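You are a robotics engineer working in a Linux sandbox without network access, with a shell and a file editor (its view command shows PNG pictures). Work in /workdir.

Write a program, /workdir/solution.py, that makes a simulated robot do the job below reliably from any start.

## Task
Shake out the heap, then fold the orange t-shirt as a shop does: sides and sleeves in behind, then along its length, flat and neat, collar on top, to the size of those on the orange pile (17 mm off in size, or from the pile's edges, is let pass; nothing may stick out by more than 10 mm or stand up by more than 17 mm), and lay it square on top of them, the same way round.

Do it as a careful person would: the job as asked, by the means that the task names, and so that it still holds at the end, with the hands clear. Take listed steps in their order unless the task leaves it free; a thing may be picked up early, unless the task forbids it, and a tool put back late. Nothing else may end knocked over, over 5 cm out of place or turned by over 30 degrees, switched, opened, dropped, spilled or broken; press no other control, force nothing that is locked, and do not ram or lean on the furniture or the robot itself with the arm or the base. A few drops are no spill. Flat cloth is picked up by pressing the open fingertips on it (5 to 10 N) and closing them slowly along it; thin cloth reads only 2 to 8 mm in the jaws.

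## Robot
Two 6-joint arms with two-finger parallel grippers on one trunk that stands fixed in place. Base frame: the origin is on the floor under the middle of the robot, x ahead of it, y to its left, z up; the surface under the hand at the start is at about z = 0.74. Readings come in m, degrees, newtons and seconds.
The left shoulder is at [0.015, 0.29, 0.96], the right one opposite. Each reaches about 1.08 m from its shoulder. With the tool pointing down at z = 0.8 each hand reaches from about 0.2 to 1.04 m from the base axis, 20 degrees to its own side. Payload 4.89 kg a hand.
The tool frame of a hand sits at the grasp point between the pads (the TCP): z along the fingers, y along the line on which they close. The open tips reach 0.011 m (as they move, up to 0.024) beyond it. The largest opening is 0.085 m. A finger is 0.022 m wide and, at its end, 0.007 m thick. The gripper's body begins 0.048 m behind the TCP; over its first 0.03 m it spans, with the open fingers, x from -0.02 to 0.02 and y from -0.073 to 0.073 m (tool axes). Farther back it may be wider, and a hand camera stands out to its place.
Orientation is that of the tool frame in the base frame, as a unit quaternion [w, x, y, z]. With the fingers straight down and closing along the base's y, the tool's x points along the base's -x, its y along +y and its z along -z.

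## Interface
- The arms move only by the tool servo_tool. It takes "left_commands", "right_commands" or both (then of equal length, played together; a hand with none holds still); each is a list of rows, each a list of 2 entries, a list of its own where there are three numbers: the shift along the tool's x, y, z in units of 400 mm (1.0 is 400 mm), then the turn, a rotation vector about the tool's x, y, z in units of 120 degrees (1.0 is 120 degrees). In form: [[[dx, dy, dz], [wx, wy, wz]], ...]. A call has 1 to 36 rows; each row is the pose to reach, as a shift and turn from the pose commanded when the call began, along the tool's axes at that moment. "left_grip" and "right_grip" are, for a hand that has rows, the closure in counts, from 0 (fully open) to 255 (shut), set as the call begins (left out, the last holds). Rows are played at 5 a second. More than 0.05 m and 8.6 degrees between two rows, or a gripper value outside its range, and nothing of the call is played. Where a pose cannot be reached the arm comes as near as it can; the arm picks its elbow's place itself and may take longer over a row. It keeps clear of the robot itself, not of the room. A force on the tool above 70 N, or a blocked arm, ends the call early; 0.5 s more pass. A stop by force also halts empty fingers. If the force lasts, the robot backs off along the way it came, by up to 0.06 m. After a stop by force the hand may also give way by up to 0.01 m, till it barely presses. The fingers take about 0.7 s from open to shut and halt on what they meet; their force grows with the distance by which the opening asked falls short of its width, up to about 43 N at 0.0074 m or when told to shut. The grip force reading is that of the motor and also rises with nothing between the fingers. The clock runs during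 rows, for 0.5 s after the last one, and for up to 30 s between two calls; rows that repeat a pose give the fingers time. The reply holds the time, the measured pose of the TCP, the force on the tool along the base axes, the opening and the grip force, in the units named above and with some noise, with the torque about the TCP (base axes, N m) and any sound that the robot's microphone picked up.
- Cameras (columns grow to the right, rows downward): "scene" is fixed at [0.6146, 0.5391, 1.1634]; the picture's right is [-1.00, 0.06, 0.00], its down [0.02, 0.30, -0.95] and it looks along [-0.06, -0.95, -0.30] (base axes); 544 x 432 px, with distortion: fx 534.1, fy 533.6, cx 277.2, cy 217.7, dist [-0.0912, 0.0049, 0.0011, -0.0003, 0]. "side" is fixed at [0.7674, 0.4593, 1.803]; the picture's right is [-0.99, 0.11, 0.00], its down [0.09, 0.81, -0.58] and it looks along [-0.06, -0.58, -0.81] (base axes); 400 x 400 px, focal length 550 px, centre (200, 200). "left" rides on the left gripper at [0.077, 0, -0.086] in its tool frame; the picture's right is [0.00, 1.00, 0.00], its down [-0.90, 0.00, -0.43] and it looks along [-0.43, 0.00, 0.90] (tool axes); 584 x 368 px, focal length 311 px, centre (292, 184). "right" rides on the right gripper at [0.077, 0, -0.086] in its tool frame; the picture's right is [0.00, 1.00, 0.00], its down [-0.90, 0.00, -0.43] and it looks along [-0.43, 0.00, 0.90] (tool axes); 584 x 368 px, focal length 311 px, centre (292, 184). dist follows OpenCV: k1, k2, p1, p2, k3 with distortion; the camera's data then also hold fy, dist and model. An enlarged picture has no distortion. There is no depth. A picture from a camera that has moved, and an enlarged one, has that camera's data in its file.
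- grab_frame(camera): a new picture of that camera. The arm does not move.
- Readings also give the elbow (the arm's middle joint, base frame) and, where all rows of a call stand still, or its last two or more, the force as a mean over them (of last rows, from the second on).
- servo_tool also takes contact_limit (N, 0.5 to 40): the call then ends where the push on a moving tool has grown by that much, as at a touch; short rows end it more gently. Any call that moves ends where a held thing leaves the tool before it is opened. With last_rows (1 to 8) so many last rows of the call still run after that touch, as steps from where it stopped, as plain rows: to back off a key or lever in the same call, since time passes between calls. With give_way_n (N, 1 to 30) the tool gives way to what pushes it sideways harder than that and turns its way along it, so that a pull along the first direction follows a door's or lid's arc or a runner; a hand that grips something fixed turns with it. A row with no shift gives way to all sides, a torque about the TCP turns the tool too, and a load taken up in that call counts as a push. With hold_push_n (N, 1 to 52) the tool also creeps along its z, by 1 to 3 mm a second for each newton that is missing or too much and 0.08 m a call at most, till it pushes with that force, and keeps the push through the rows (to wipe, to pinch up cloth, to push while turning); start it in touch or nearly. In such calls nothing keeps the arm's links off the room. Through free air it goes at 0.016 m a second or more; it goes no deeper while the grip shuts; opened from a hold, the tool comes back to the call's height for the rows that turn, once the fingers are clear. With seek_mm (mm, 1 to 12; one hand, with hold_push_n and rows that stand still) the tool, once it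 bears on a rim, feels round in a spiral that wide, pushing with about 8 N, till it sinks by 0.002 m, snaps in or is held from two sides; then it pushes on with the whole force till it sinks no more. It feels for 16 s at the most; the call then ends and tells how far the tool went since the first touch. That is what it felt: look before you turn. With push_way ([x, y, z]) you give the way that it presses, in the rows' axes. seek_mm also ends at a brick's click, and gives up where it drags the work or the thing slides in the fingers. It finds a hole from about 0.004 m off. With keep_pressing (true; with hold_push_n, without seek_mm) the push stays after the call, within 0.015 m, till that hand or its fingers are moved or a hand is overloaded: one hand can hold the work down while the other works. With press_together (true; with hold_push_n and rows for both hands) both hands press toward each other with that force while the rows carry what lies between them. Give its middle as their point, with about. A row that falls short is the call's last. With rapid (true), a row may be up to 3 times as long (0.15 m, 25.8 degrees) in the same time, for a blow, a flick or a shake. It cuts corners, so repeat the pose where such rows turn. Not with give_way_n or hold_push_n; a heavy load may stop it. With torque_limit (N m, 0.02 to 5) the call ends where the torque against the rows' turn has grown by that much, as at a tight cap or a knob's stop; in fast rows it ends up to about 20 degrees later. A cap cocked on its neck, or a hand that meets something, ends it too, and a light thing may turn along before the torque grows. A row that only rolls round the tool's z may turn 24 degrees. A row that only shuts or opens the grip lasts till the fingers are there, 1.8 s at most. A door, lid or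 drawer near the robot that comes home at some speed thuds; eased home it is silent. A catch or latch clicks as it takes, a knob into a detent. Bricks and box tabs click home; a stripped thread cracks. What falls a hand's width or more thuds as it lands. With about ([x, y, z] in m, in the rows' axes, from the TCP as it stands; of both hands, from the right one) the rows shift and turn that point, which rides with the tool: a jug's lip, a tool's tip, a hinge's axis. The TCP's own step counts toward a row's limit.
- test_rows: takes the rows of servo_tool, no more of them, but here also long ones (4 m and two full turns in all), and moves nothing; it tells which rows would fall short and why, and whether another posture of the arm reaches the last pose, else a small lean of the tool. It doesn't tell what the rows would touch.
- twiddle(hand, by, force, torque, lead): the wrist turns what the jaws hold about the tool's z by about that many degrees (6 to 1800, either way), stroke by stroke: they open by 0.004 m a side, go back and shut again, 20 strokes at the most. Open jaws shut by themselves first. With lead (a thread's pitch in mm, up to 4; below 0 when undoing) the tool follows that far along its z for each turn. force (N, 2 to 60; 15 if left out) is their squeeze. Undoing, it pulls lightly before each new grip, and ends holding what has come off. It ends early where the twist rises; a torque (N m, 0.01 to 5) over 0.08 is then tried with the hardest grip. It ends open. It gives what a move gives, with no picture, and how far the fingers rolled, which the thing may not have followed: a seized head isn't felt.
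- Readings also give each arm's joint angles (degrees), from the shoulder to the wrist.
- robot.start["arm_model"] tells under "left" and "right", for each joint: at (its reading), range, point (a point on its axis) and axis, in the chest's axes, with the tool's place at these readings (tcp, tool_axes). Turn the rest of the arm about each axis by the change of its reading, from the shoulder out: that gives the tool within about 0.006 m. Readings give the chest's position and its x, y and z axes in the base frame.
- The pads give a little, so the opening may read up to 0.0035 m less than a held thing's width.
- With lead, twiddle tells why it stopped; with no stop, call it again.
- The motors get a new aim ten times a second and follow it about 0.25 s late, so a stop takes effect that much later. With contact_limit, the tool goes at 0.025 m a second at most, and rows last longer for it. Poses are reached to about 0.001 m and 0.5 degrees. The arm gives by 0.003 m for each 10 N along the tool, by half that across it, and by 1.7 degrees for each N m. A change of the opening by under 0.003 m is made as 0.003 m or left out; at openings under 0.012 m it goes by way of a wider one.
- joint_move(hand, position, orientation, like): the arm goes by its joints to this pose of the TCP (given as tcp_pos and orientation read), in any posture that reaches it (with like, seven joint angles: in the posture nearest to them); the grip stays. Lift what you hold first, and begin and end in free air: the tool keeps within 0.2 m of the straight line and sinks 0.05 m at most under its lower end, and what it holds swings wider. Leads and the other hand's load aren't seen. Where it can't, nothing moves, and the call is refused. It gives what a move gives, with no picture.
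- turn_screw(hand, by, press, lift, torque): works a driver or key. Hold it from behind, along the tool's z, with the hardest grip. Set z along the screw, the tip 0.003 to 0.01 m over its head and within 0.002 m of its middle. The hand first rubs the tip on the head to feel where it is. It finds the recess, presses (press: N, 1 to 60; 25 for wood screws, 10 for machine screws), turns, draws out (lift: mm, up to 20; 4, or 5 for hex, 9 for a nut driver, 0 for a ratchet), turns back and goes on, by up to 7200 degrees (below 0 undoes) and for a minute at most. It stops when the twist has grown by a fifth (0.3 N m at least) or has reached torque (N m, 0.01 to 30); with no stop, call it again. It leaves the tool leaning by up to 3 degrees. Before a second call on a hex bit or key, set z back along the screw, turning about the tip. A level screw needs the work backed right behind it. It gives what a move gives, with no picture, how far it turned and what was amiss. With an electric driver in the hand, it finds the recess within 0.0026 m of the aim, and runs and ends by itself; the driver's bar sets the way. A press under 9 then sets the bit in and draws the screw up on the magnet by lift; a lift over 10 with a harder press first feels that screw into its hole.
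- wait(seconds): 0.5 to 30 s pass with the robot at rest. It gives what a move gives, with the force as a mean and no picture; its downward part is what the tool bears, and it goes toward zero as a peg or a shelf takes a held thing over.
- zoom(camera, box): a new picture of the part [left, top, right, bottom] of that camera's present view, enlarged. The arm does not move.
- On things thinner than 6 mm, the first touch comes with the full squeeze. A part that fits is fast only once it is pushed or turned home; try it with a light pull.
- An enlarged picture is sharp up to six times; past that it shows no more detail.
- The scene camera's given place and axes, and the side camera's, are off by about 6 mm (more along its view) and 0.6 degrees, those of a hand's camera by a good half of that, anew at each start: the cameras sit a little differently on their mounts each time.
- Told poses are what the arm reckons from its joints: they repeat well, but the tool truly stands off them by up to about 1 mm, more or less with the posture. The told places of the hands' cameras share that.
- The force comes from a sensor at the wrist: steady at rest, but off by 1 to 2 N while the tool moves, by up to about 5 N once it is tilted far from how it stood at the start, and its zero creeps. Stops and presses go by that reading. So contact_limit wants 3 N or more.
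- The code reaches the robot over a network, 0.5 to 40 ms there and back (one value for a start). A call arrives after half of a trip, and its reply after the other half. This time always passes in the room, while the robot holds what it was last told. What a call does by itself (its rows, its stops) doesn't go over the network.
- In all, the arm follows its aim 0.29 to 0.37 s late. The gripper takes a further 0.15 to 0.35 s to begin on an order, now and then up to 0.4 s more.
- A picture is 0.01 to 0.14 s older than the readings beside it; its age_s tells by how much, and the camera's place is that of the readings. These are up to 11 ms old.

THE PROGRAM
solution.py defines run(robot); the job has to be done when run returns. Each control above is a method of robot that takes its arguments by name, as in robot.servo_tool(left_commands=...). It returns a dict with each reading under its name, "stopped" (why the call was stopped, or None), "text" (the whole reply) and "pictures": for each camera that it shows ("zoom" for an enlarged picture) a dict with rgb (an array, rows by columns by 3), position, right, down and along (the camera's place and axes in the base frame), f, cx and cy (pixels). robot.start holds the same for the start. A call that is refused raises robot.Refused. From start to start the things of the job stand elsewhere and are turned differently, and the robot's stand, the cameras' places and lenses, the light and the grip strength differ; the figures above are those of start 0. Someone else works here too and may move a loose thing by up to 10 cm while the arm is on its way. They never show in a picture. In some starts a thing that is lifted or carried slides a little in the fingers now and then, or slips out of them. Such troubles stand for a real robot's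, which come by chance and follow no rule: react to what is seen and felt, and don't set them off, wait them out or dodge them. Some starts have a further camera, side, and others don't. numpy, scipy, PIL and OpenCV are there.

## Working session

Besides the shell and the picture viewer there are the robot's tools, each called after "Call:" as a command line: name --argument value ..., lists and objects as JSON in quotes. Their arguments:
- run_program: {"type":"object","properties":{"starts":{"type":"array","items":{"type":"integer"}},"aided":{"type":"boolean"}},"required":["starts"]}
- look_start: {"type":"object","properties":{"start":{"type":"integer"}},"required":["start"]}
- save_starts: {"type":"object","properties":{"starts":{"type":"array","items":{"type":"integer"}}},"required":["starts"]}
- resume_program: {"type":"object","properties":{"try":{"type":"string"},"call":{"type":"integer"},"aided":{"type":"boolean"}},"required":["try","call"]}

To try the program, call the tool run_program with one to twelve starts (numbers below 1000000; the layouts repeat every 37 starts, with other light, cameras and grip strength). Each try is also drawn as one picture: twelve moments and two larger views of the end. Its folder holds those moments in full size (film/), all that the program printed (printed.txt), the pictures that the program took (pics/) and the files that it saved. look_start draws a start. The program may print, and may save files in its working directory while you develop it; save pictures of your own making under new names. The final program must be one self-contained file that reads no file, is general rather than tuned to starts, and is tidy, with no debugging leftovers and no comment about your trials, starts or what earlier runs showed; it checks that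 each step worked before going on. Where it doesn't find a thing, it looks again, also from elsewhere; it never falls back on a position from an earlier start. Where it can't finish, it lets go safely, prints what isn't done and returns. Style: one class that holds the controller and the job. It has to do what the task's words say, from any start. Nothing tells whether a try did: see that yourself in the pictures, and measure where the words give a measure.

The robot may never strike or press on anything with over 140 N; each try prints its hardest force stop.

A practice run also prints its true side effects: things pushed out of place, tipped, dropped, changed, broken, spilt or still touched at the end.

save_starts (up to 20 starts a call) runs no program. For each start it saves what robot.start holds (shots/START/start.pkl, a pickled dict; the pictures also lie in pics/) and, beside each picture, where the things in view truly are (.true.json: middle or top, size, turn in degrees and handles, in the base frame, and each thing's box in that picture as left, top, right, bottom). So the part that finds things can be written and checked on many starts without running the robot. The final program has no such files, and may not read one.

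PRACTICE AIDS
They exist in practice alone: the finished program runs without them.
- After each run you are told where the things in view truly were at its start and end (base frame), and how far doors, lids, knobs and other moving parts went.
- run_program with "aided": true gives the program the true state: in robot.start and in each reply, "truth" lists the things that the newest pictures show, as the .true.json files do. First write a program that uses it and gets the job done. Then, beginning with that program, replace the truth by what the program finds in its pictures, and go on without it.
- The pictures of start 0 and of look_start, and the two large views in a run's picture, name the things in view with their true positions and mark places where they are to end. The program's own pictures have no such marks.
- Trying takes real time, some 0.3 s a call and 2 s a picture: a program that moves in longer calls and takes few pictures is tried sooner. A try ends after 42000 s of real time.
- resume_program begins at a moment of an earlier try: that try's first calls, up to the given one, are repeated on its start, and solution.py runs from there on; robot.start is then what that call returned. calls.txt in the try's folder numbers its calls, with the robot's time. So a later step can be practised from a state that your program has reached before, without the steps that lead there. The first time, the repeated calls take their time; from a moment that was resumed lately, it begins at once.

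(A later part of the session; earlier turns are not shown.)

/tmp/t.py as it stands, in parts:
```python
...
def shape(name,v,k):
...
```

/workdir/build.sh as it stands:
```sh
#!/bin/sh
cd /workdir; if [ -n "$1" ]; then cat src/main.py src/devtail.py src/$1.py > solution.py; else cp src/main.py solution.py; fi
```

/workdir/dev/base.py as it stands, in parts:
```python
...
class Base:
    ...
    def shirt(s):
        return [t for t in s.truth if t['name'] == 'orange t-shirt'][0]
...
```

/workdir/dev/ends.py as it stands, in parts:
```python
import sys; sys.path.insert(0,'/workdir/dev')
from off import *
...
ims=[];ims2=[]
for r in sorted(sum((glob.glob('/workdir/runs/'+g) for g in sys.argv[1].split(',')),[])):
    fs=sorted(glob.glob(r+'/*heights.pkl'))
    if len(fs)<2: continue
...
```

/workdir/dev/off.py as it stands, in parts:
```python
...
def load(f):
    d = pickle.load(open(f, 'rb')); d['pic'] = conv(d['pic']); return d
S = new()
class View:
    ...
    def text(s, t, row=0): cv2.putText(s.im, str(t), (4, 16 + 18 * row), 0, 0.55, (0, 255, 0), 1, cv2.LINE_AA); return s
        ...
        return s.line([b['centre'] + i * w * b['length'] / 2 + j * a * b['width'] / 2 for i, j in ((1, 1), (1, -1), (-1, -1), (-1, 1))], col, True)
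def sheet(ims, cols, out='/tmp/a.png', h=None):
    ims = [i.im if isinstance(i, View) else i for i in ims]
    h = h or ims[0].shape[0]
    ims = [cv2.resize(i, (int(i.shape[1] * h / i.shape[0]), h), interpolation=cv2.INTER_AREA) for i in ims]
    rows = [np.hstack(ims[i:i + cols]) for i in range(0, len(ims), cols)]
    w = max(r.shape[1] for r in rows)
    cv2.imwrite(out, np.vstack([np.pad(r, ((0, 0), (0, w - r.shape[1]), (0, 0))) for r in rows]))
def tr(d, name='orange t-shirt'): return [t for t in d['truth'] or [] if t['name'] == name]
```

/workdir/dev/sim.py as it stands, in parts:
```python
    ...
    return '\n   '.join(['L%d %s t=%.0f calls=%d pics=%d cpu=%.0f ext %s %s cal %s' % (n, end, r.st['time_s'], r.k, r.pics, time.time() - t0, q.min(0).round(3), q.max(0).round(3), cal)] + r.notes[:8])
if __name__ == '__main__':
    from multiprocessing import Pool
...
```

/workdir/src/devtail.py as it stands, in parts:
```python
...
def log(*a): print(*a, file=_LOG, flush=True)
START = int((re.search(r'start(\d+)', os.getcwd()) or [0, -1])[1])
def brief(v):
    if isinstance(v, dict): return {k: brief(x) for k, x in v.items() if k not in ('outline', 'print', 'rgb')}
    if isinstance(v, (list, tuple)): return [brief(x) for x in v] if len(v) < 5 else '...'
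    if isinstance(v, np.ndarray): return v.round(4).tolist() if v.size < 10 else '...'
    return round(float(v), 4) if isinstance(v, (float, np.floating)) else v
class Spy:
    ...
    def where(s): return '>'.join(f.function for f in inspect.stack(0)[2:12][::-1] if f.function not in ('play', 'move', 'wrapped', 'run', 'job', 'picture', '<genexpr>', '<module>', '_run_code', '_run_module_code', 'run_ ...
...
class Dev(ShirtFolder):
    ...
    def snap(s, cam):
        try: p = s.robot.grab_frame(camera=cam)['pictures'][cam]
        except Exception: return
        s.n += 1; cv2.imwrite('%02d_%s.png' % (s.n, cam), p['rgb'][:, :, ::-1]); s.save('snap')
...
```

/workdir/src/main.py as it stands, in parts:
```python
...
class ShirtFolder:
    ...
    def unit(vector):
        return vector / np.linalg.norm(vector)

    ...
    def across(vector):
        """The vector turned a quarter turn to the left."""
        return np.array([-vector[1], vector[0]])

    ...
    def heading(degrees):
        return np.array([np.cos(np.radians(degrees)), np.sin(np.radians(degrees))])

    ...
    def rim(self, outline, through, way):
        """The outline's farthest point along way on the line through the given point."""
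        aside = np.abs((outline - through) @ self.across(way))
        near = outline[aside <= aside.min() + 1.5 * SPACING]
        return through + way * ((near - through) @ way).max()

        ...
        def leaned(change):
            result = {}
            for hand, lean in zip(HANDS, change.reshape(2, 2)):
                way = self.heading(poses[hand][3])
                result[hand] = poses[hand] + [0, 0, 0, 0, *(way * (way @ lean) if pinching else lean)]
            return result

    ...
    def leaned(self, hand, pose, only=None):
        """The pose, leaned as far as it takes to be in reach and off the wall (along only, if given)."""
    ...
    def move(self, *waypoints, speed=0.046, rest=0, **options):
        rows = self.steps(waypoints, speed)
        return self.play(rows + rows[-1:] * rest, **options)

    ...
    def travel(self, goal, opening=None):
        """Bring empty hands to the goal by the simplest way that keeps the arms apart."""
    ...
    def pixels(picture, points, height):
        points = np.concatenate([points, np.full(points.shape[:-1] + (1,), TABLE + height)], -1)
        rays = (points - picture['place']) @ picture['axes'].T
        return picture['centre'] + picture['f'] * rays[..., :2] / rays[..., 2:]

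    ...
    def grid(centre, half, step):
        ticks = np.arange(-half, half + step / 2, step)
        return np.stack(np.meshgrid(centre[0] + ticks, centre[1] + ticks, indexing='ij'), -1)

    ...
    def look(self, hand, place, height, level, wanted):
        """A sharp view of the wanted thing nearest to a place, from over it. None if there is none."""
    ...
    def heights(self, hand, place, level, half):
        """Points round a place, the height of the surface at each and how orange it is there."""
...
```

```bash
cd /workdir && cat > src/x2.py <<'EOF'
VAR = {3: ('side', 0.012), 4: ('side', 0.03), 16: ('side', 0.012), 26: ('side', 0.03), 30: ('diag', 0.02), 32: ('diag', 0.02)}.get(START, ('side', 0.02))
class X(Dev):
    hem_drop = VAR[1]
    def hem_pinch(s, shirt, end, inward, up):
        if VAR[0] == 'side': return super().hem_pinch(shirt, end, inward, up)
        d = s.unit(inward + up)
        return s.pose(s.rim(shirt['outline'], end, -d) + 0.02 * d, 0.003, d)
    def let_go(s, *a):
        lay = any(f.function == 'lay_on_pile' for f in inspect.stack(0))
        if lay: s.snap('scene')
        super().let_go(*a)
        if lay: s.snap('scene')
    def fold_in_half(s, strip):
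        s.heights('left', strip['centre'] + 0.12 * strip['way'], 0.02, 0.12)
        b = super().fold_in_half(strip)
        if b: s.heights('left', b['centre'], 0.025, 0.14)
        return b
def run(robot):
    s = X(robot); s.run(); log('pile', brief(s.pile), brief(s.camera_turn))
    if s.pile and np.linalg.norm(np.array([t for t in s.robot.truth if t['name'] == 'orange t-shirt'][0]['centre'][:2]) - s.pile['centre']) < 0.1:
        P = s.pile
        s.look('right', P['middle'], P['top'] + 0.38, P['top'] + 0.02, lambda t: True); s.snap('scene')
        pts, H, _ = s.heights('right', P['centre'], P['top'] + 0.02, 0.14)
        own = (pts - P['centre']) @ np.array([P['way'], s.across(P['way'])]).T
        H = np.where((np.abs(own[..., 0]) < 0.09) & (np.abs(own[..., 1]) < 0.075), median_filter(H, 9), 0)
        for _ in range(4):
            i = np.unravel_index(H.argmax(), H.shape); p, h = pts[i], H[i]
            H = np.where(np.linalg.norm(pts - p, axis=2) < 0.05, 0, H)
            pose = s.leaned('right', s.pose(p, h + 0.02)); log('pat', own[i].round(3), h)
            s.travel({'right': pose + [0, 0, 0.02, 0, 0, 0]}, 0.012)
            s.move({'right': pose - [0, 0, 0.03, 0, 0, 0]}, speed=0.015, rest=3, hold_push_n=12)
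            s.move({'right': pose + [0, 0, 0.02, 0, 0, 0]}, speed=0.02)
        s.heights('right', P['centre'], P['top'] + 0.02, 0.14); s.snap('scene')
EOF
./build.sh x2 && OMP_NUM_THREADS=1 python3 dev/sim.py 3 16 26 30 32 4 | cut -c1-200
```

```text
L3 ok t=136 calls=111 pics=45 cpu=10 ext [-0.098 -0.091] [0.139 0.09 ] cal {'left': [-0.01, -0.03], 'right': [0.02, -0.04]}
L16 ok t=143 calls=119 pics=49 cpu=12 ext [-0.097 -0.09 ] [0.137 0.093] cal {'left': [0.14, 0.02], 'right': [0.06, -0.11]}
L26 ok t=140 calls=111 pics=45 cpu=10 ext [-0.097 -0.093] [0.138 0.093] cal {'left': [0.24, -0.02], 'right': [0.23, -0.04]}
L30 ok t=140 calls=119 pics=49 cpu=11 ext [-0.097 -0.093] [0.139 0.092] cal {'left': [-0.18, -0.03], 'right': [-0.15, 0.06]}
L32 ok t=143 calls=119 pics=49 cpu=12 ext [-0.097 -0.089] [0.138 0.092] cal {'left': [-0.03, 0.01], 'right': [-0.02, -0.03]}
L4 ok t=137 calls=111 pics=45 cpu=11 ext [-0.098 -0.091] [0.138 0.094] cal {'left': [0.25, 0.02], 'right': [0.24, 0.01]}
```

Call:
run_program --starts '[3,4,16,26,30,32]' --aided true

```text
start 3: the program ran to its end; ended at 226 s after 170 calls; force stops 0; side effects: none; picture: runs/012_start3/film.png
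truly, at the start (base frame, m): orange t-shirt middle [0.728, -0.131, 0.772], its own corners (two of the hem, then the upper outer ends) [[0.649, -0.139, 0.741], [0.721, -0.128, 0.741], [0.781, -0.228, 0.741], [0.67, -0.057, 0.741]], the middle of its top edge [0.812, -0.15, 0.745], 20% lying open; folded orange t-shirt middle [0.409, -0.283, 0.771], turned -91.0 degrees; folded orange t-shirt middle [0.419, -0.28, 0.75], turned -93.0 degrees
truly, at the end (base frame, m): orange t-shirt middle [0.403, -0.28, 0.793], its own corners (two of the hem, then the upper outer ends) [[0.476, -0.246, 0.79], [0.473, -0.331, 0.791], [0.435, -0.357, 0.796], [0.436, -0.274, 0.787]], the middle of its top edge [0.517, -0.293, 0.783], 30% lying open; folded orange t-shirt middle [0.409, -0.283, 0.771], turned -91.0 degrees; folded orange t-shirt middle [0.419, -0.28, 0.75], turned -93.0 degrees

start 4: the program ran to its end; ended at 235 s after 170 calls; force stops 0; side effects: none; picture: runs/012_start4/film.png
truly, at the start (base frame, m): orange t-shirt middle [0.734, -0.171, 0.772], its own corners (two of the hem, then the upper outer ends) [[0.656, -0.185, 0.741], [0.727, -0.168, 0.741], [0.795, -0.263, 0.741], [0.67, -0.101, 0.741]], the middle of its top edge [0.82, -0.183, 0.745], 21% lying open; folded orange t-shirt middle [0.52, -0.426, 0.771], turned -97.0 degrees; folded orange t-shirt middle [0.53, -0.429, 0.75], turned -99.0 degrees
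truly, at the end (base frame, m): orange t-shirt middle [0.513, -0.422, 0.794], its own corners (two of the hem, then the upper outer ends) [[0.584, -0.42, 0.798], [0.553, -0.476, 0.795], [0.569, -0.507, 0.786], [0.529, -0.383, 0.793]], the middle of its top edge [0.632, -0.414, 0.783], 29% lying open; folded orange t-shirt middle [0.52, -0.426, 0.771], turned -97.0 degrees; folded orange t-shirt middle [0.53, -0.429, 0.75], turned -99.0 degrees

start 16: the program ran to its end; ended at 236 s after 182 calls; force stops 0; side effects: none; picture: runs/012_start16/film.png
truly, at the start (base frame, m): orange t-shirt middle [0.733, -0.255, 0.772], its own corners (two of the hem, then the upper outer ends) [[0.654, -0.261, 0.741], [0.726, -0.252, 0.741], [0.784, -0.353, 0.741], [0.677, -0.179, 0.741]], the middle of its top edge [0.817, -0.277, 0.745], 20% lying open; folded orange t-shirt middle [0.553, -0.485, 0.771], turned -79.0 degrees; folded orange t-shirt middle [0.564, -0.473, 0.75], turned -82.0 degrees
truly, at the end (base frame, m): orange t-shirt middle [0.549, -0.496, 0.792], its own corners (two of the hem, then the upper outer ends) [[0.601, -0.444, 0.789], [0.612, -0.538, 0.789], [0.618, -0.545, 0.788], [0.595, -0.466, 0.789]], the middle of its top edge [0.672, -0.473, 0.776], 32% lying open; folded orange t-shirt middle [0.553, -0.485, 0.771], turned -79.0 degrees; folded orange t-shirt middle [0.564, -0.473, 0.75], turned -82.0 degrees

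start 26: the program ran to its end; ended at 155 s after 99 calls; force stops 0; side effects: none; picture: runs/012_start26/film.png
truly, at the start (base frame, m): orange t-shirt middle [0.719, -0.416, 0.772], its own corners (two of the hem, then the upper outer ends) [[0.64, -0.425, 0.741], [0.712, -0.413, 0.741], [0.774, -0.512, 0.741], [0.659, -0.343, 0.741]], the middle of its top edge [0.804, -0.434, 0.745], 20% lying open; folded orange t-shirt middle [0.473, -0.559, 0.771], turned -57.0 degrees; folded orange t-shirt middle [0.478, -0.554, 0.75], turned -60.0 degrees
truly, at the end (base frame, m): orange t-shirt middle [0.601, 0.041, 0.748], its own corners (two of the hem, then the upper outer ends) [[0.825, 0.073, 0.757], [0.818, 0.005, 0.768], [0.523, 0.015, 0.767], [0.534, 0.079, 0.762]], the middle of its top edge [0.402, 0.033, 0.742], 50% lying open; folded orange t-shirt middle [0.473, -0.559, 0.771], turned -57.0 degrees; folded orange t-shirt middle [0.478, -0.554, 0.75], turned -60.0 degrees
Not done: the shirt is not folded neatly.

start 30: the program ran to its end; ended at 229 s after 176 calls; force stops 0; side effects: none; picture: runs/012_start30/film.png
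truly, at the start (base frame, m): orange t-shirt middle [0.752, -0.121, 0.772], its own corners (two of the hem, then the upper outer ends) [[0.673, -0.116, 0.741], [0.746, -0.116, 0.741], [0.79, -0.224, 0.741], [0.706, -0.038, 0.741]], the middle of its top edge [0.833, -0.153, 0.745], 21% lying open; folded orange t-shirt middle [0.495, -0.392, 0.771], turned -56.0 degrees; folded orange t-shirt middle [0.5, -0.387, 0.75], turned -59.0 degrees
truly, at the end (base frame, m): orange t-shirt middle [0.483, -0.395, 0.793], its own corners (two of the hem, then the upper outer ends) [[0.52, -0.338, 0.79], [0.542, -0.383, 0.794], [0.537, -0.393, 0.796], [0.501, -0.308, 0.792]], the middle of its top edge [0.583, -0.331, 0.783], 31% lying open; folded orange t-shirt middle [0.495, -0.392, 0.771], turned -56.0 degrees; folded orange t-shirt middle [0.5, -0.387, 0.75], turned -59.0 degrees

start 32: the program ran to its end; ended at 243 s after 182 calls; force stops 0; side effects: none; picture: runs/012_start32/film.png
truly, at the start (base frame, m): orange t-shirt middle [0.762, -0.151, 0.772], its own corners (two of the hem, then the upper outer ends) [[0.686, -0.176, 0.741], [0.754, -0.149, 0.741], [0.835, -0.234, 0.741], [0.689, -0.091, 0.741]], the middle of its top edge [0.848, -0.152, 0.745], 21% lying open; folded orange t-shirt middle [0.538, -0.508, 0.771], turned -88.0 degrees; folded orange t-shirt middle [0.548, -0.503, 0.75], turned -91.0 degrees
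truly, at the end (base frame, m): orange t-shirt middle [0.527, -0.514, 0.794], its own corners (two of the hem, then the upper outer ends) [[0.586, -0.485, 0.794], [0.593, -0.584, 0.794], [0.574, -0.562, 0.794], [0.57, -0.474, 0.798]], the middle of its top edge [0.645, -0.512, 0.783], 30% lying open; folded orange t-shirt middle [0.538, -0.508, 0.771], turned -88.0 degrees; folded orange t-shirt middle [0.548, -0.503, 0.75], turned -91.0 degrees
```

```bash
cd /workdir && cat > dev/stages.py <<'EOF'
import sys; sys.path.insert(0,'/workdir/dev')
from off import *
import os,re
rows=[]; size=int(sys.argv[2]) if len(sys.argv)>2 else 300; pat=sys.argv[3] if len(sys.argv)>3 else 'look_(open|fold|<|square|tidy|lay|job)'
for r in sorted(sum((glob.glob('/workdir/runs/'+g) for g in sys.argv[1].split(',')),[])):
    ims=[];last=None
    for f in sorted(glob.glob(r+'/*look_*.pkl')):
        if not re.search(pat,f): continue
        d=load(f); t=d['thing']
        if t is None: continue
        if 'look_job' in f and np.linalg.norm(t['middle']-d['pile']['middle'])<0.03: continue
        if 'open' in f and t['area']<0.04 and not ims: continue
        c=(t['outline'].min(0)+t['outline'].max(0))/2; h=0.26 if t['area']>0.06 else 0.16
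        v=View(d['pic'],c,h,2*h/size,t['height']).text(os.path.basename(r)[9:]+' '+os.path.basename(f)[:-4].replace('look_',''))
        if last is not None and np.linalg.norm(t['middle']-last['middle'])<0.004 and abs(t['area']-last['area'])<0.002 and 'open' in f: ims.pop()
        ims.append(v.im[:size,:size]); last=t
    if ims: rows.append(np.hstack(ims))
w=max(r.shape[1] for r in rows)
cv2.imwrite('/tmp/a.png',np.vstack([np.pad(r,((0,0),(0,w-r.shape[1]),(0,0))) for r in rows]))
EOF
python3 dev/stages.py '012_*' 310; for n in 3 4 16 26 30 32; do echo == $n; grep -E '^= (box|side_edge|pinch F|find_hem)|NOT|^pat' runs/012_start$n/log.txt | tail -n +3 | sed -E "s/'(area|middle|print area|height|emblem|ends)': (\[\[.*\]\]|\[[^]]*\]|[0-9.]+),? ?//g" | cut -c1-140; grep STOP runs/012_start$n/log.txt | grep -v 'as was asked' | cut -c1-250; done
```

```text
== 3
= find_hem {'up': [-0.9992, 0.0399], 'misfit': 0.028}
= find_hem {'up': [-1.0, 0.0099], 'misfit': 0.0299}
= side_edge [[0.8041, 0.1725], [-0.9995, 0.0326], 0.0096]
= side_edge [[0.7977, -0.0163], [-0.9983, 0.0577], 0.0061]
= box {'centre': [0.5941, 0.0839], 'way': [-0.9997, 0.0257], 'length': 0.4478, 'width': 0.187, 'body width': 0.1764}
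= box {'centre': [0.7273, 0.0842], 'way': [0.9999, -0.0135], 'length': 0.2363, 'width': 0.191, 'body width': 0.1861}
= box {'centre': [0.4078, -0.2797], 'way': [-0.9999, 0.0124], 'length': 0.2233, 'width': 0.1841, 'body width': 0.1801}
= box {'centre': [0.4078, -0.2797], 'way': [0.9999, -0.0124], 'length': 0.2233, 'width': 0.1841, 'body width': 0.1801}
pat [-0.   -0.04] 0.08100000000000007
pat [ 0.031 -0.   ] 0.07800000000000007
pat [ 0.048 -0.055] 0.07700000000000007
pat [0.059 0.042] 0.07200000000000006
== 4
= find_hem {'up': [-0.9832, -0.1825], 'misfit': 0.0407}
= find_hem {'up': [-1.0, 0.0063], 'misfit': 0.0465}
= side_edge [[0.8084, 0.11], [-1.0, 0.0043], 0.0058]
= side_edge [[0.8075, -0.0756], [-0.9998, 0.0223], 0.0039]
= box {'centre': [0.6042, 0.0173], 'way': [-0.9998, 0.0206], 'length': 0.4505, 'width': 0.1826, 'body width': 0.1768}
= box {'centre': [0.7329, 0.0135], 'way': [0.9988, 0.0493], 'length': 0.2389, 'width': 0.1877, 'body width': 0.1769}
= box {'centre': [0.5184, -0.4246], 'way': [-0.994, 0.1095], 'length': 0.2215, 'width': 0.1839, 'body width': 0.1803}
= box {'centre': [0.5184, -0.4246], 'way': [0.994, -0.1095], 'length': 0.2215, 'width': 0.1839, 'body width': 0.1803}
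pat [-0.003 -0.022] 0.08300000000000006
pat [0.021 0.023] 0.08200000000000006
pat [ 0.006 -0.074] 0.08100000000000006
pat [-0.061 -0.054] 0.08000000000000006
== 16
= find_hem {'up': [-0.979, -0.204], 'misfit': 0.0219}
= find_hem {'up': [-0.9998, -0.0218], 'misfit': 0.0336}
= side_edge [[0.8012, 0.1448], [-0.9992, -0.0396], 0.0045]
= side_edge [[0.8083, -0.0396], [-0.9999, -0.0153], 0.0055]
= box {'centre': [0.6041, 0.0426], 'way': [-0.9995, -0.0308], 'length': 0.4463, 'width': 0.1836, 'body width': 0.174}
= box {'centre': [0.7386, 0.05], 'way': [0.9992, -0.0403], 'length': 0.2437, 'width': 0.1928, 'body width': 0.1827}
= box {'centre': [0.5541, -0.4839], 'way': [0.9834, 0.1813], 'length': 0.22, 'width': 0.1829, 'body width': 0.1805}
= box {'centre': [0.5541, -0.4839], 'way': [0.9834, 0.1813], 'length': 0.22, 'width': 0.1829, 'body width': 0.1805}
pat [0.09 0.05] 0.10200000000000008
pat [-0.003 -0.047] 0.08700000000000006
pat [-0.09  -0.071] 0.08300000000000006
pat [-0.09   0.045] 0.08100000000000006
== 26
= find_hem {'up': [-0.9992, -0.0397], 'misfit': 0.0236}
= find_hem {'up': [-0.9999, -0.013], 'misfit': 0.0606}
= find_hem {'up': [-0.9998, -0.018], 'misfit': 0.0297}
= side_edge [[0.8121, 0.145], [-0.9986, -0.0526], 0.0028]
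= side_edge [[0.8212, -0.0296], [-0.9973, -0.0732], 0.0161]
== 30
= find_hem {'up': [-0.9833, -0.1819], 'misfit': 0.0417}
= find_hem {'up': [-0.9988, -0.0497], 'misfit': 0.0441}
= side_edge [[0.8144, 0.1568], [-0.9979, -0.0655], 0.0038]
= side_edge [[0.8264, -0.0284], [-0.9989, -0.0474], 0.0047]
= box {'centre': [0.6161, 0.051], 'way': [-0.9992, -0.0394], 'length': 0.446, 'width': 0.1816, 'body width': 0.1759}
= box {'centre': [0.7499, 0.0522], 'way': [0.9959, 0.0907], 'length': 0.2387, 'width': 0.1844, 'body width': 0.1793}
= box {'centre': [0.4952, -0.3917], 'way': [0.8354, 0.5496], 'length': 0.2214, 'width': 0.1858, 'body width': 0.184}
= box {'centre': [0.4952, -0.3917], 'way': [0.8354, 0.5496], 'length': 0.2214, 'width': 0.1858, 'body width': 0.184}
pat [-0.09   0.053] 0.07
pat [-0.007  0.001] 0.068
pat [-0.09  -0.024] 0.067
pat [-0.042 -0.068] 0.067
== 32
= find_hem {'up': [-0.9995, 0.0307], 'misfit': 0.0367}
= find_hem {'up': [-0.9999, -0.016], 'misfit': 0.0228}
= side_edge [[0.8191, 0.128], [-0.9999, -0.0137], 0.0025]
= side_edge [[0.821, -0.0638], [-0.9995, 0.0311], 0.0026]
= box {'centre': [0.6112, 0.0263], 'way': [-0.9999, 0.0167], 'length': 0.437, 'width': 0.1738, 'body width': 0.1688}
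= box {'centre': [0.7478, 0.0301], 'way': [0.9998, -0.0216], 'length': 0.2339, 'width': 0.1794, 'body width': 0.174}
= box {'centre': [0.5378, -0.5056], 'way': [0.9996, 0.0299], 'length': 0.2201, 'width': 0.1829, 'body width': 0.1804}
= box {'centre': [0.5378, -0.5056], 'way': [0.9996, 0.0299], 'length': 0.2201, 'width': 0.1829, 'body width': 0.1804}
pat [-0.011 -0.044] 0.08100000000000006
pat [-0.09   0.031] 0.08000000000000006
pat [0.012 0.059] 0.08000000000000006
pat [-0.057 -0.074] 0.07700000000000005
```

View /tmp/a.png

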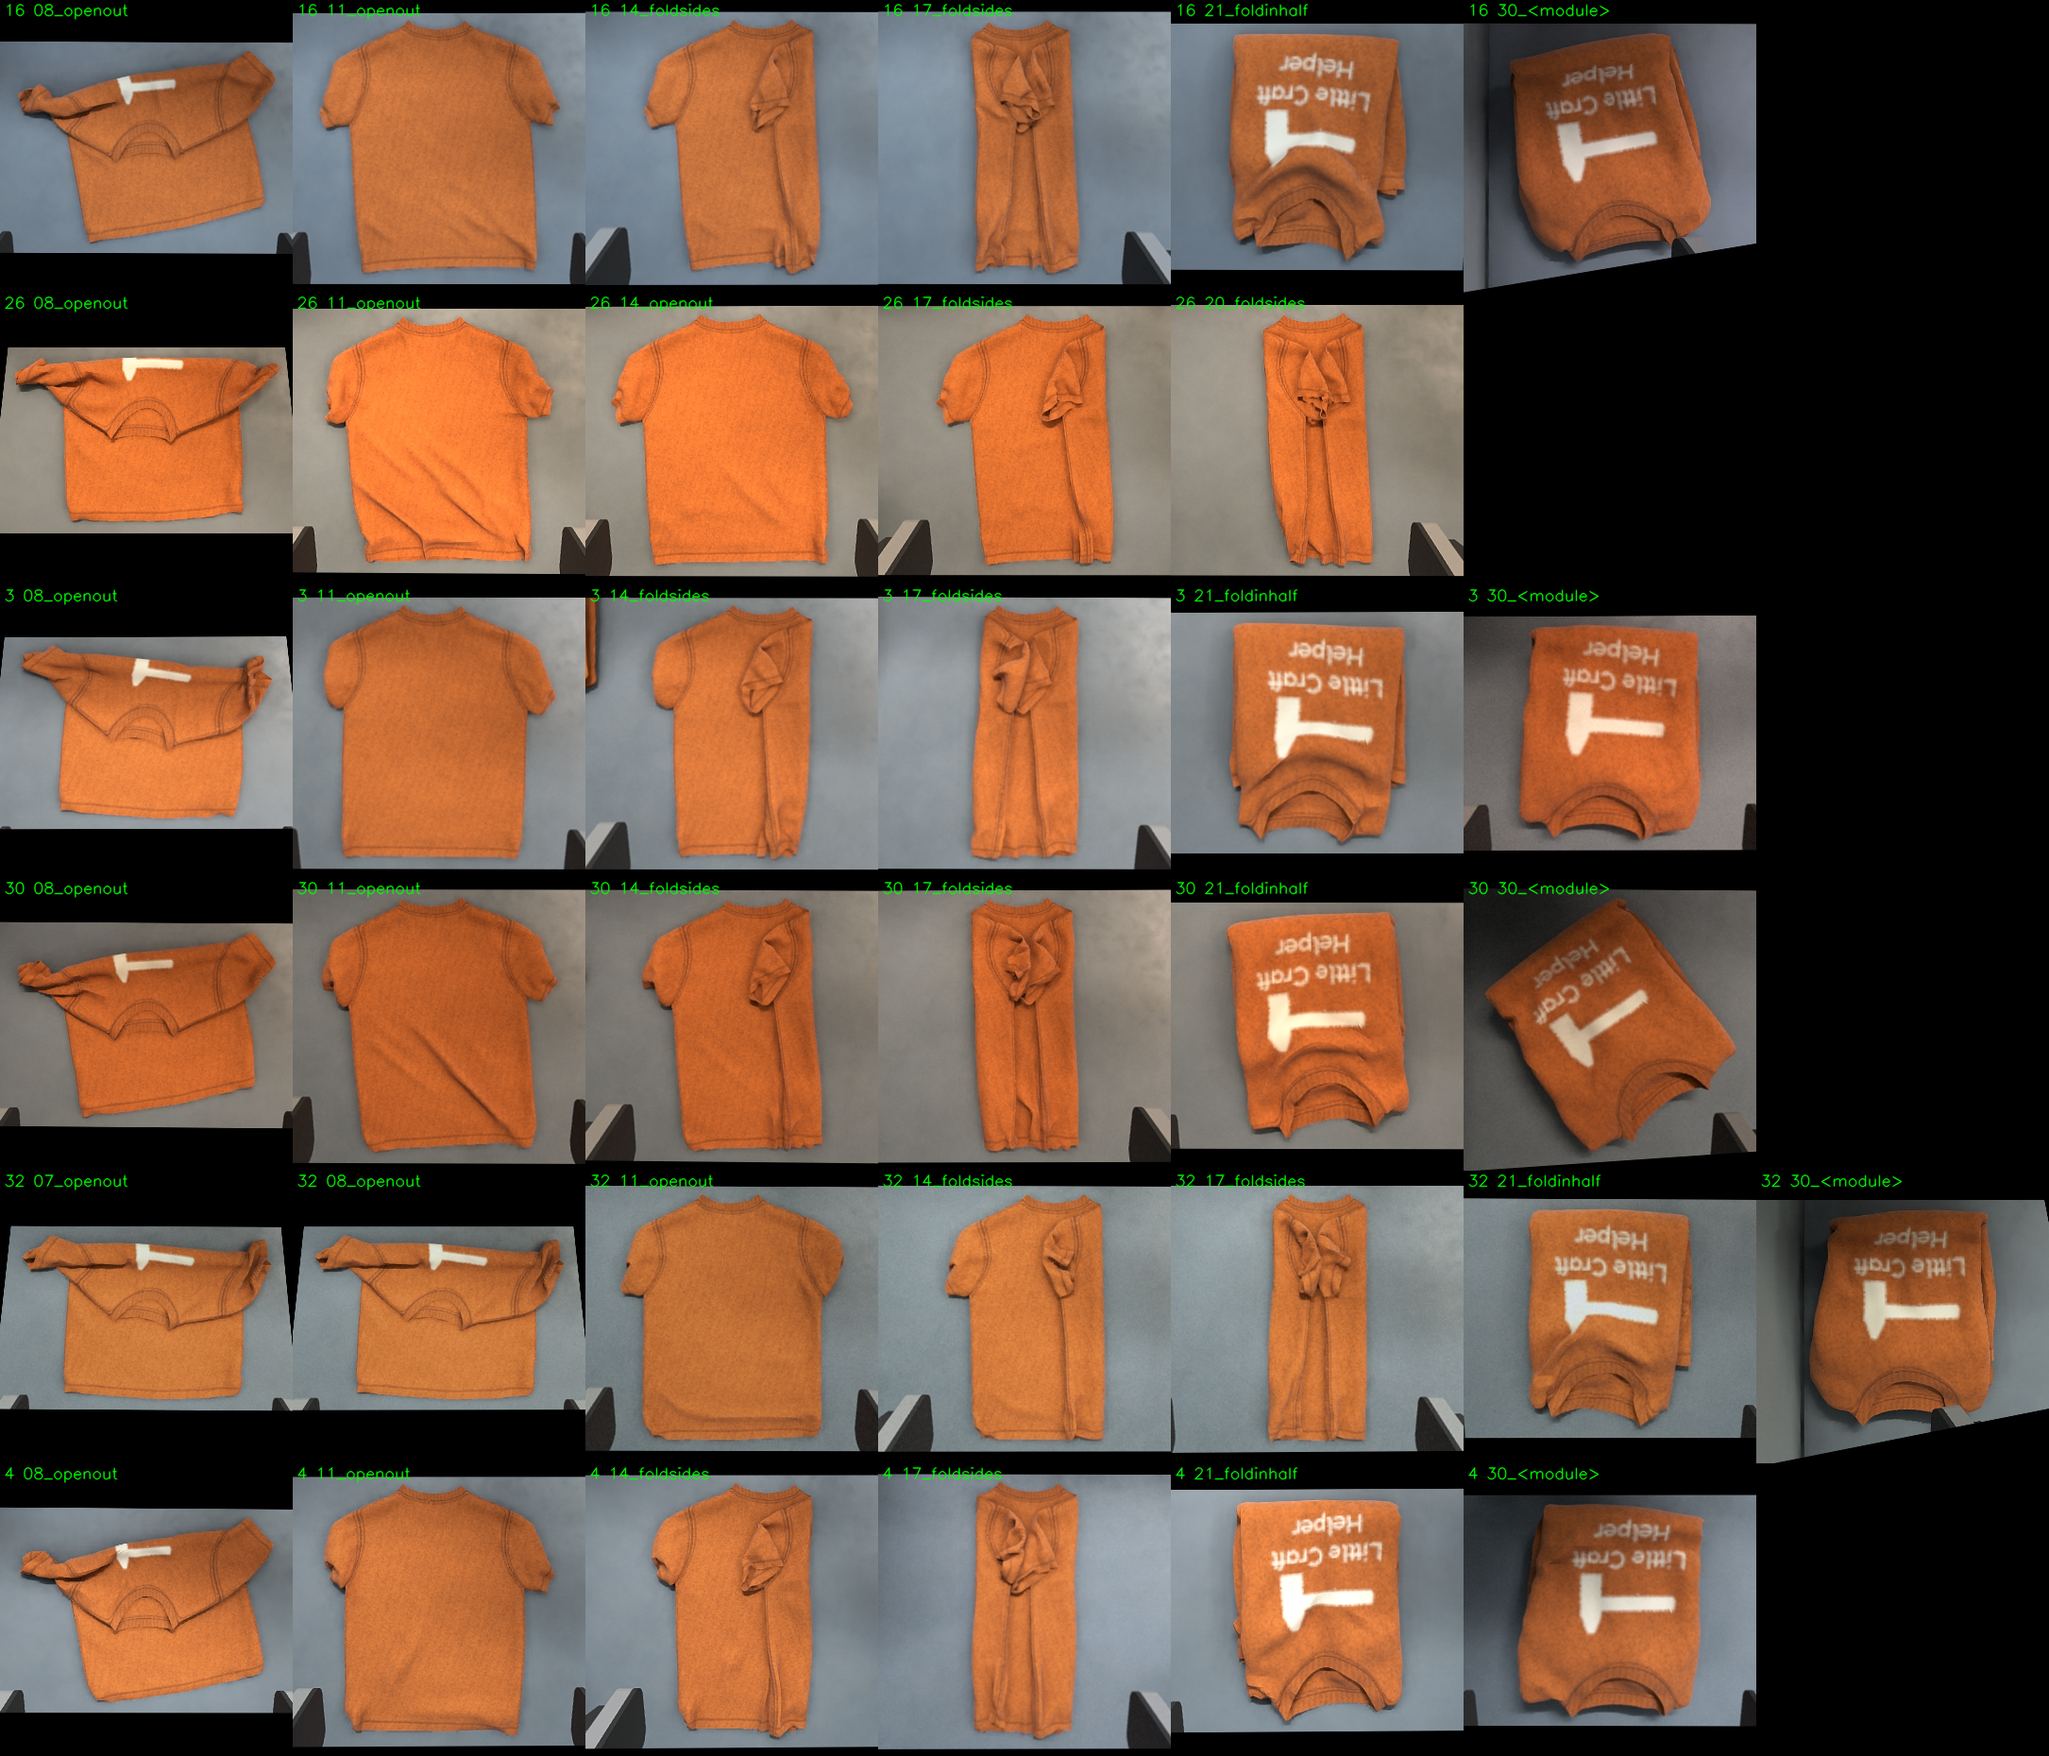

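```bash
cd /workdir && cat > dev/ends2.py <<'EOF'
import sys; sys.path.insert(0,'/workdir/dev')
from off import *
import os
from scipy.interpolate import RegularGridInterpolator as RG
def hmap(d,c,w,lo,half=0.15):
    pts,surf=d['result'][:2]; A=np.array([w,S.across(w)]); g=S.grid((0,0),half,0.001); W=g@A+c
    H=RG((pts[:,0,0],pts[0,:,1]),surf,bounds_error=False,fill_value=0)(W)
    hm=cv2.applyColorMap(np.clip((H-lo)/0.05*255,0,255).astype(np.uint8),cv2.COLORMAP_TURBO)
    inner=(np.abs(g[...,0])<0.085)&(np.abs(g[...,1])<0.075); med=np.median(H[inner])
    cv2.rectangle(hm,(150-94,150-114),(150+94,150+114),(255,255,255),1)
    cv2.putText(hm,'med %.0f p98 %.0f true %.0f'%(*(1000*np.percentile(H[inner]-lo,[50,98])),1000*(tr(d)[0]['top_z']-(0.782 if lo>0.01 else 0.74)) if tr(d) else 0),(4,14),0,0.5,(255,255,255))
    return hm,W,med
if __name__=='__main__':
  cols=[]
  for r in sorted(sum((glob.glob('/workdir/runs/'+g) for g in sys.argv[1].split(',')),[])):
    fs=sorted(glob.glob(r+'/*heights.pkl'))
    if len(fs)<4: continue
    col=[]
    d=load(fs[2]); col.append(hmap(d,d['result'][0].mean((0,1)),np.array([1.,0]),0)[0])
    for f in fs[3:]:
        d=load(f); P=d['pile']; T=sorted(tr(d,'folded orange t-shirt'),key=lambda t:-t['centre'][2])
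        c,w=np.array(T[0]['centre'][:2]),S.heading(T[0]['yaw']+90)
        hm,W,med=hmap(d,c,w,P['top']+0.004); col.append(hm)
    px=(S.pixels(d['pic'],W,med-0.01)-0.5).astype(np.float32); im=cv2.remap(np.ascontiguousarray(d['pic']['rgb'][:,:,::-1]),px,None,cv2.INTER_LINEAR)
    cv2.rectangle(im,(150-94,150-114),(150+94,150+114),(255,255,255),1); cv2.putText(im,os.path.basename(r),(4,14),0,0.5,(0,255,0))
    sc=cv2.imread(sorted(glob.glob(r+'/*scene.png'))[-1]); sp=pickle.load(open(sorted(glob.glob(r+'/*snap.pkl'))[-1],'rb')); b=tr(sp)[0]['box']; cx,cy=(b[0]+b[2])//2,(b[1]+b[3])//2
    sc=cv2.resize(cv2.getRectSubPix(sc,(180,100),(cx,cy)),(301,167),interpolation=cv2.INTER_CUBIC)
    cols.append(np.vstack(col+[im,sc]))
  cv2.imwrite('/tmp/a.png',np.hstack(cols))
EOF
python3 dev/ends2.py '012_*'; for n in 3 16; do grep -E '^#.*lay_on' runs/012_start$n/log.txt | tail -5| cut -c1-210 | sed -E 's/real=[0-9]+ //'; done
```

```text
#129 [lay_on_pile>carry] t=181.5 l [0.548, -0.201, 1.054] o0.0059 F[1.0, -2.3, 0.9] r [0.547, -0.347, 1.057] o0.0059 F[0.1, 0.5, -1.5] 
#130 [lay_on_pile>carry] t=185.2 l [0.32, -0.197, 0.834] o0.0059 F[2.1, -2.5, 1.0] r [0.318, -0.345, 0.836] o0.0059 F[0.3, 0.6, -0.8] 
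#131 [lay_on_pile] t=186.8 l [0.32, -0.197, 0.818] o0.0059 F[1.3, -2.8, 2.2] r [0.317, -0.346, 0.82] o0.0059 F[-0.2, 1.3, 1.5] STOP stopped in row 1 (right hand): the force on the tool changed by as m
#133 [lay_on_pile>let_go>let_go] t=188.3 l [0.319, -0.197, 0.818] o0.0261 F[0.8, -2.2, 0.6] r [0.318, -0.346, 0.82] o0.0261 F[-0.3, 0.7, -1.0] 
#134 [lay_on_pile>let_go>let_go] t=190.0 l [0.319, -0.185, 0.925] o0.0502 F[0.9, -2.1, 1.4] r [0.316, -0.338, 0.929] o0.0502 F[-0.3, 1.2, -0.9] 
#137 [lay_on_pile>carry] t=184.4 l [0.677, -0.374, 1.057] o0.0048 F[-0.5, -1.8, -0.1] r [0.704, -0.52, 1.063] o0.0051 F[-0.9, -0.5, 0.8] 
#138 [lay_on_pile>carry] t=188.2 l [0.457, -0.418, 0.839] o0.0048 F[0.5, 0.4, -0.3] r [0.479, -0.559, 0.839] o0.0051 F[-0.7, -0.7, 0.4] 
#139 [lay_on_pile] t=190.0 l [0.457, -0.418, 0.82] o0.0048 F[-0.5, 0.2, 1.1] r [0.479, -0.558, 0.821] o0.0051 F[-1.2, -1.0, 3.4] STOP stopped in row 1 (right hand): the force on the tool changed by as
#141 [lay_on_pile>let_go>let_go] t=191.5 l [0.457, -0.418, 0.82] o0.0255 F[-0.7, 0.7, 0.6] r [0.479, -0.559, 0.82] o0.0261 F[-0.8, -1.6, 0.0] 
#142 [lay_on_pile>let_go>let_go] t=193.2 l [0.459, -0.403, 0.925] o0.0495 F[-0.5, 0.2, 0.1] r [0.478, -0.543, 0.927] o0.0501 F[-0.9, -0.7, 0.6] Traceback (most recent call last):
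  File "/workdir/dev/ends2.py", line 26, in <module>
    sc=cv2.imread(sorted(glob.glob(r+'/*scene.png'))[-1]); sp=pickle.load(open(sorted(glob.glob(r+'/*snap.pkl'))[-1],'rb')); b=tr(sp)[0]['box']; cx,cy=(b[0]+b[2])//2,(b[1]+b[3])//2
                                                                                                                               ~~~~~~~~~^^^^^^^
KeyError: 'box'
```

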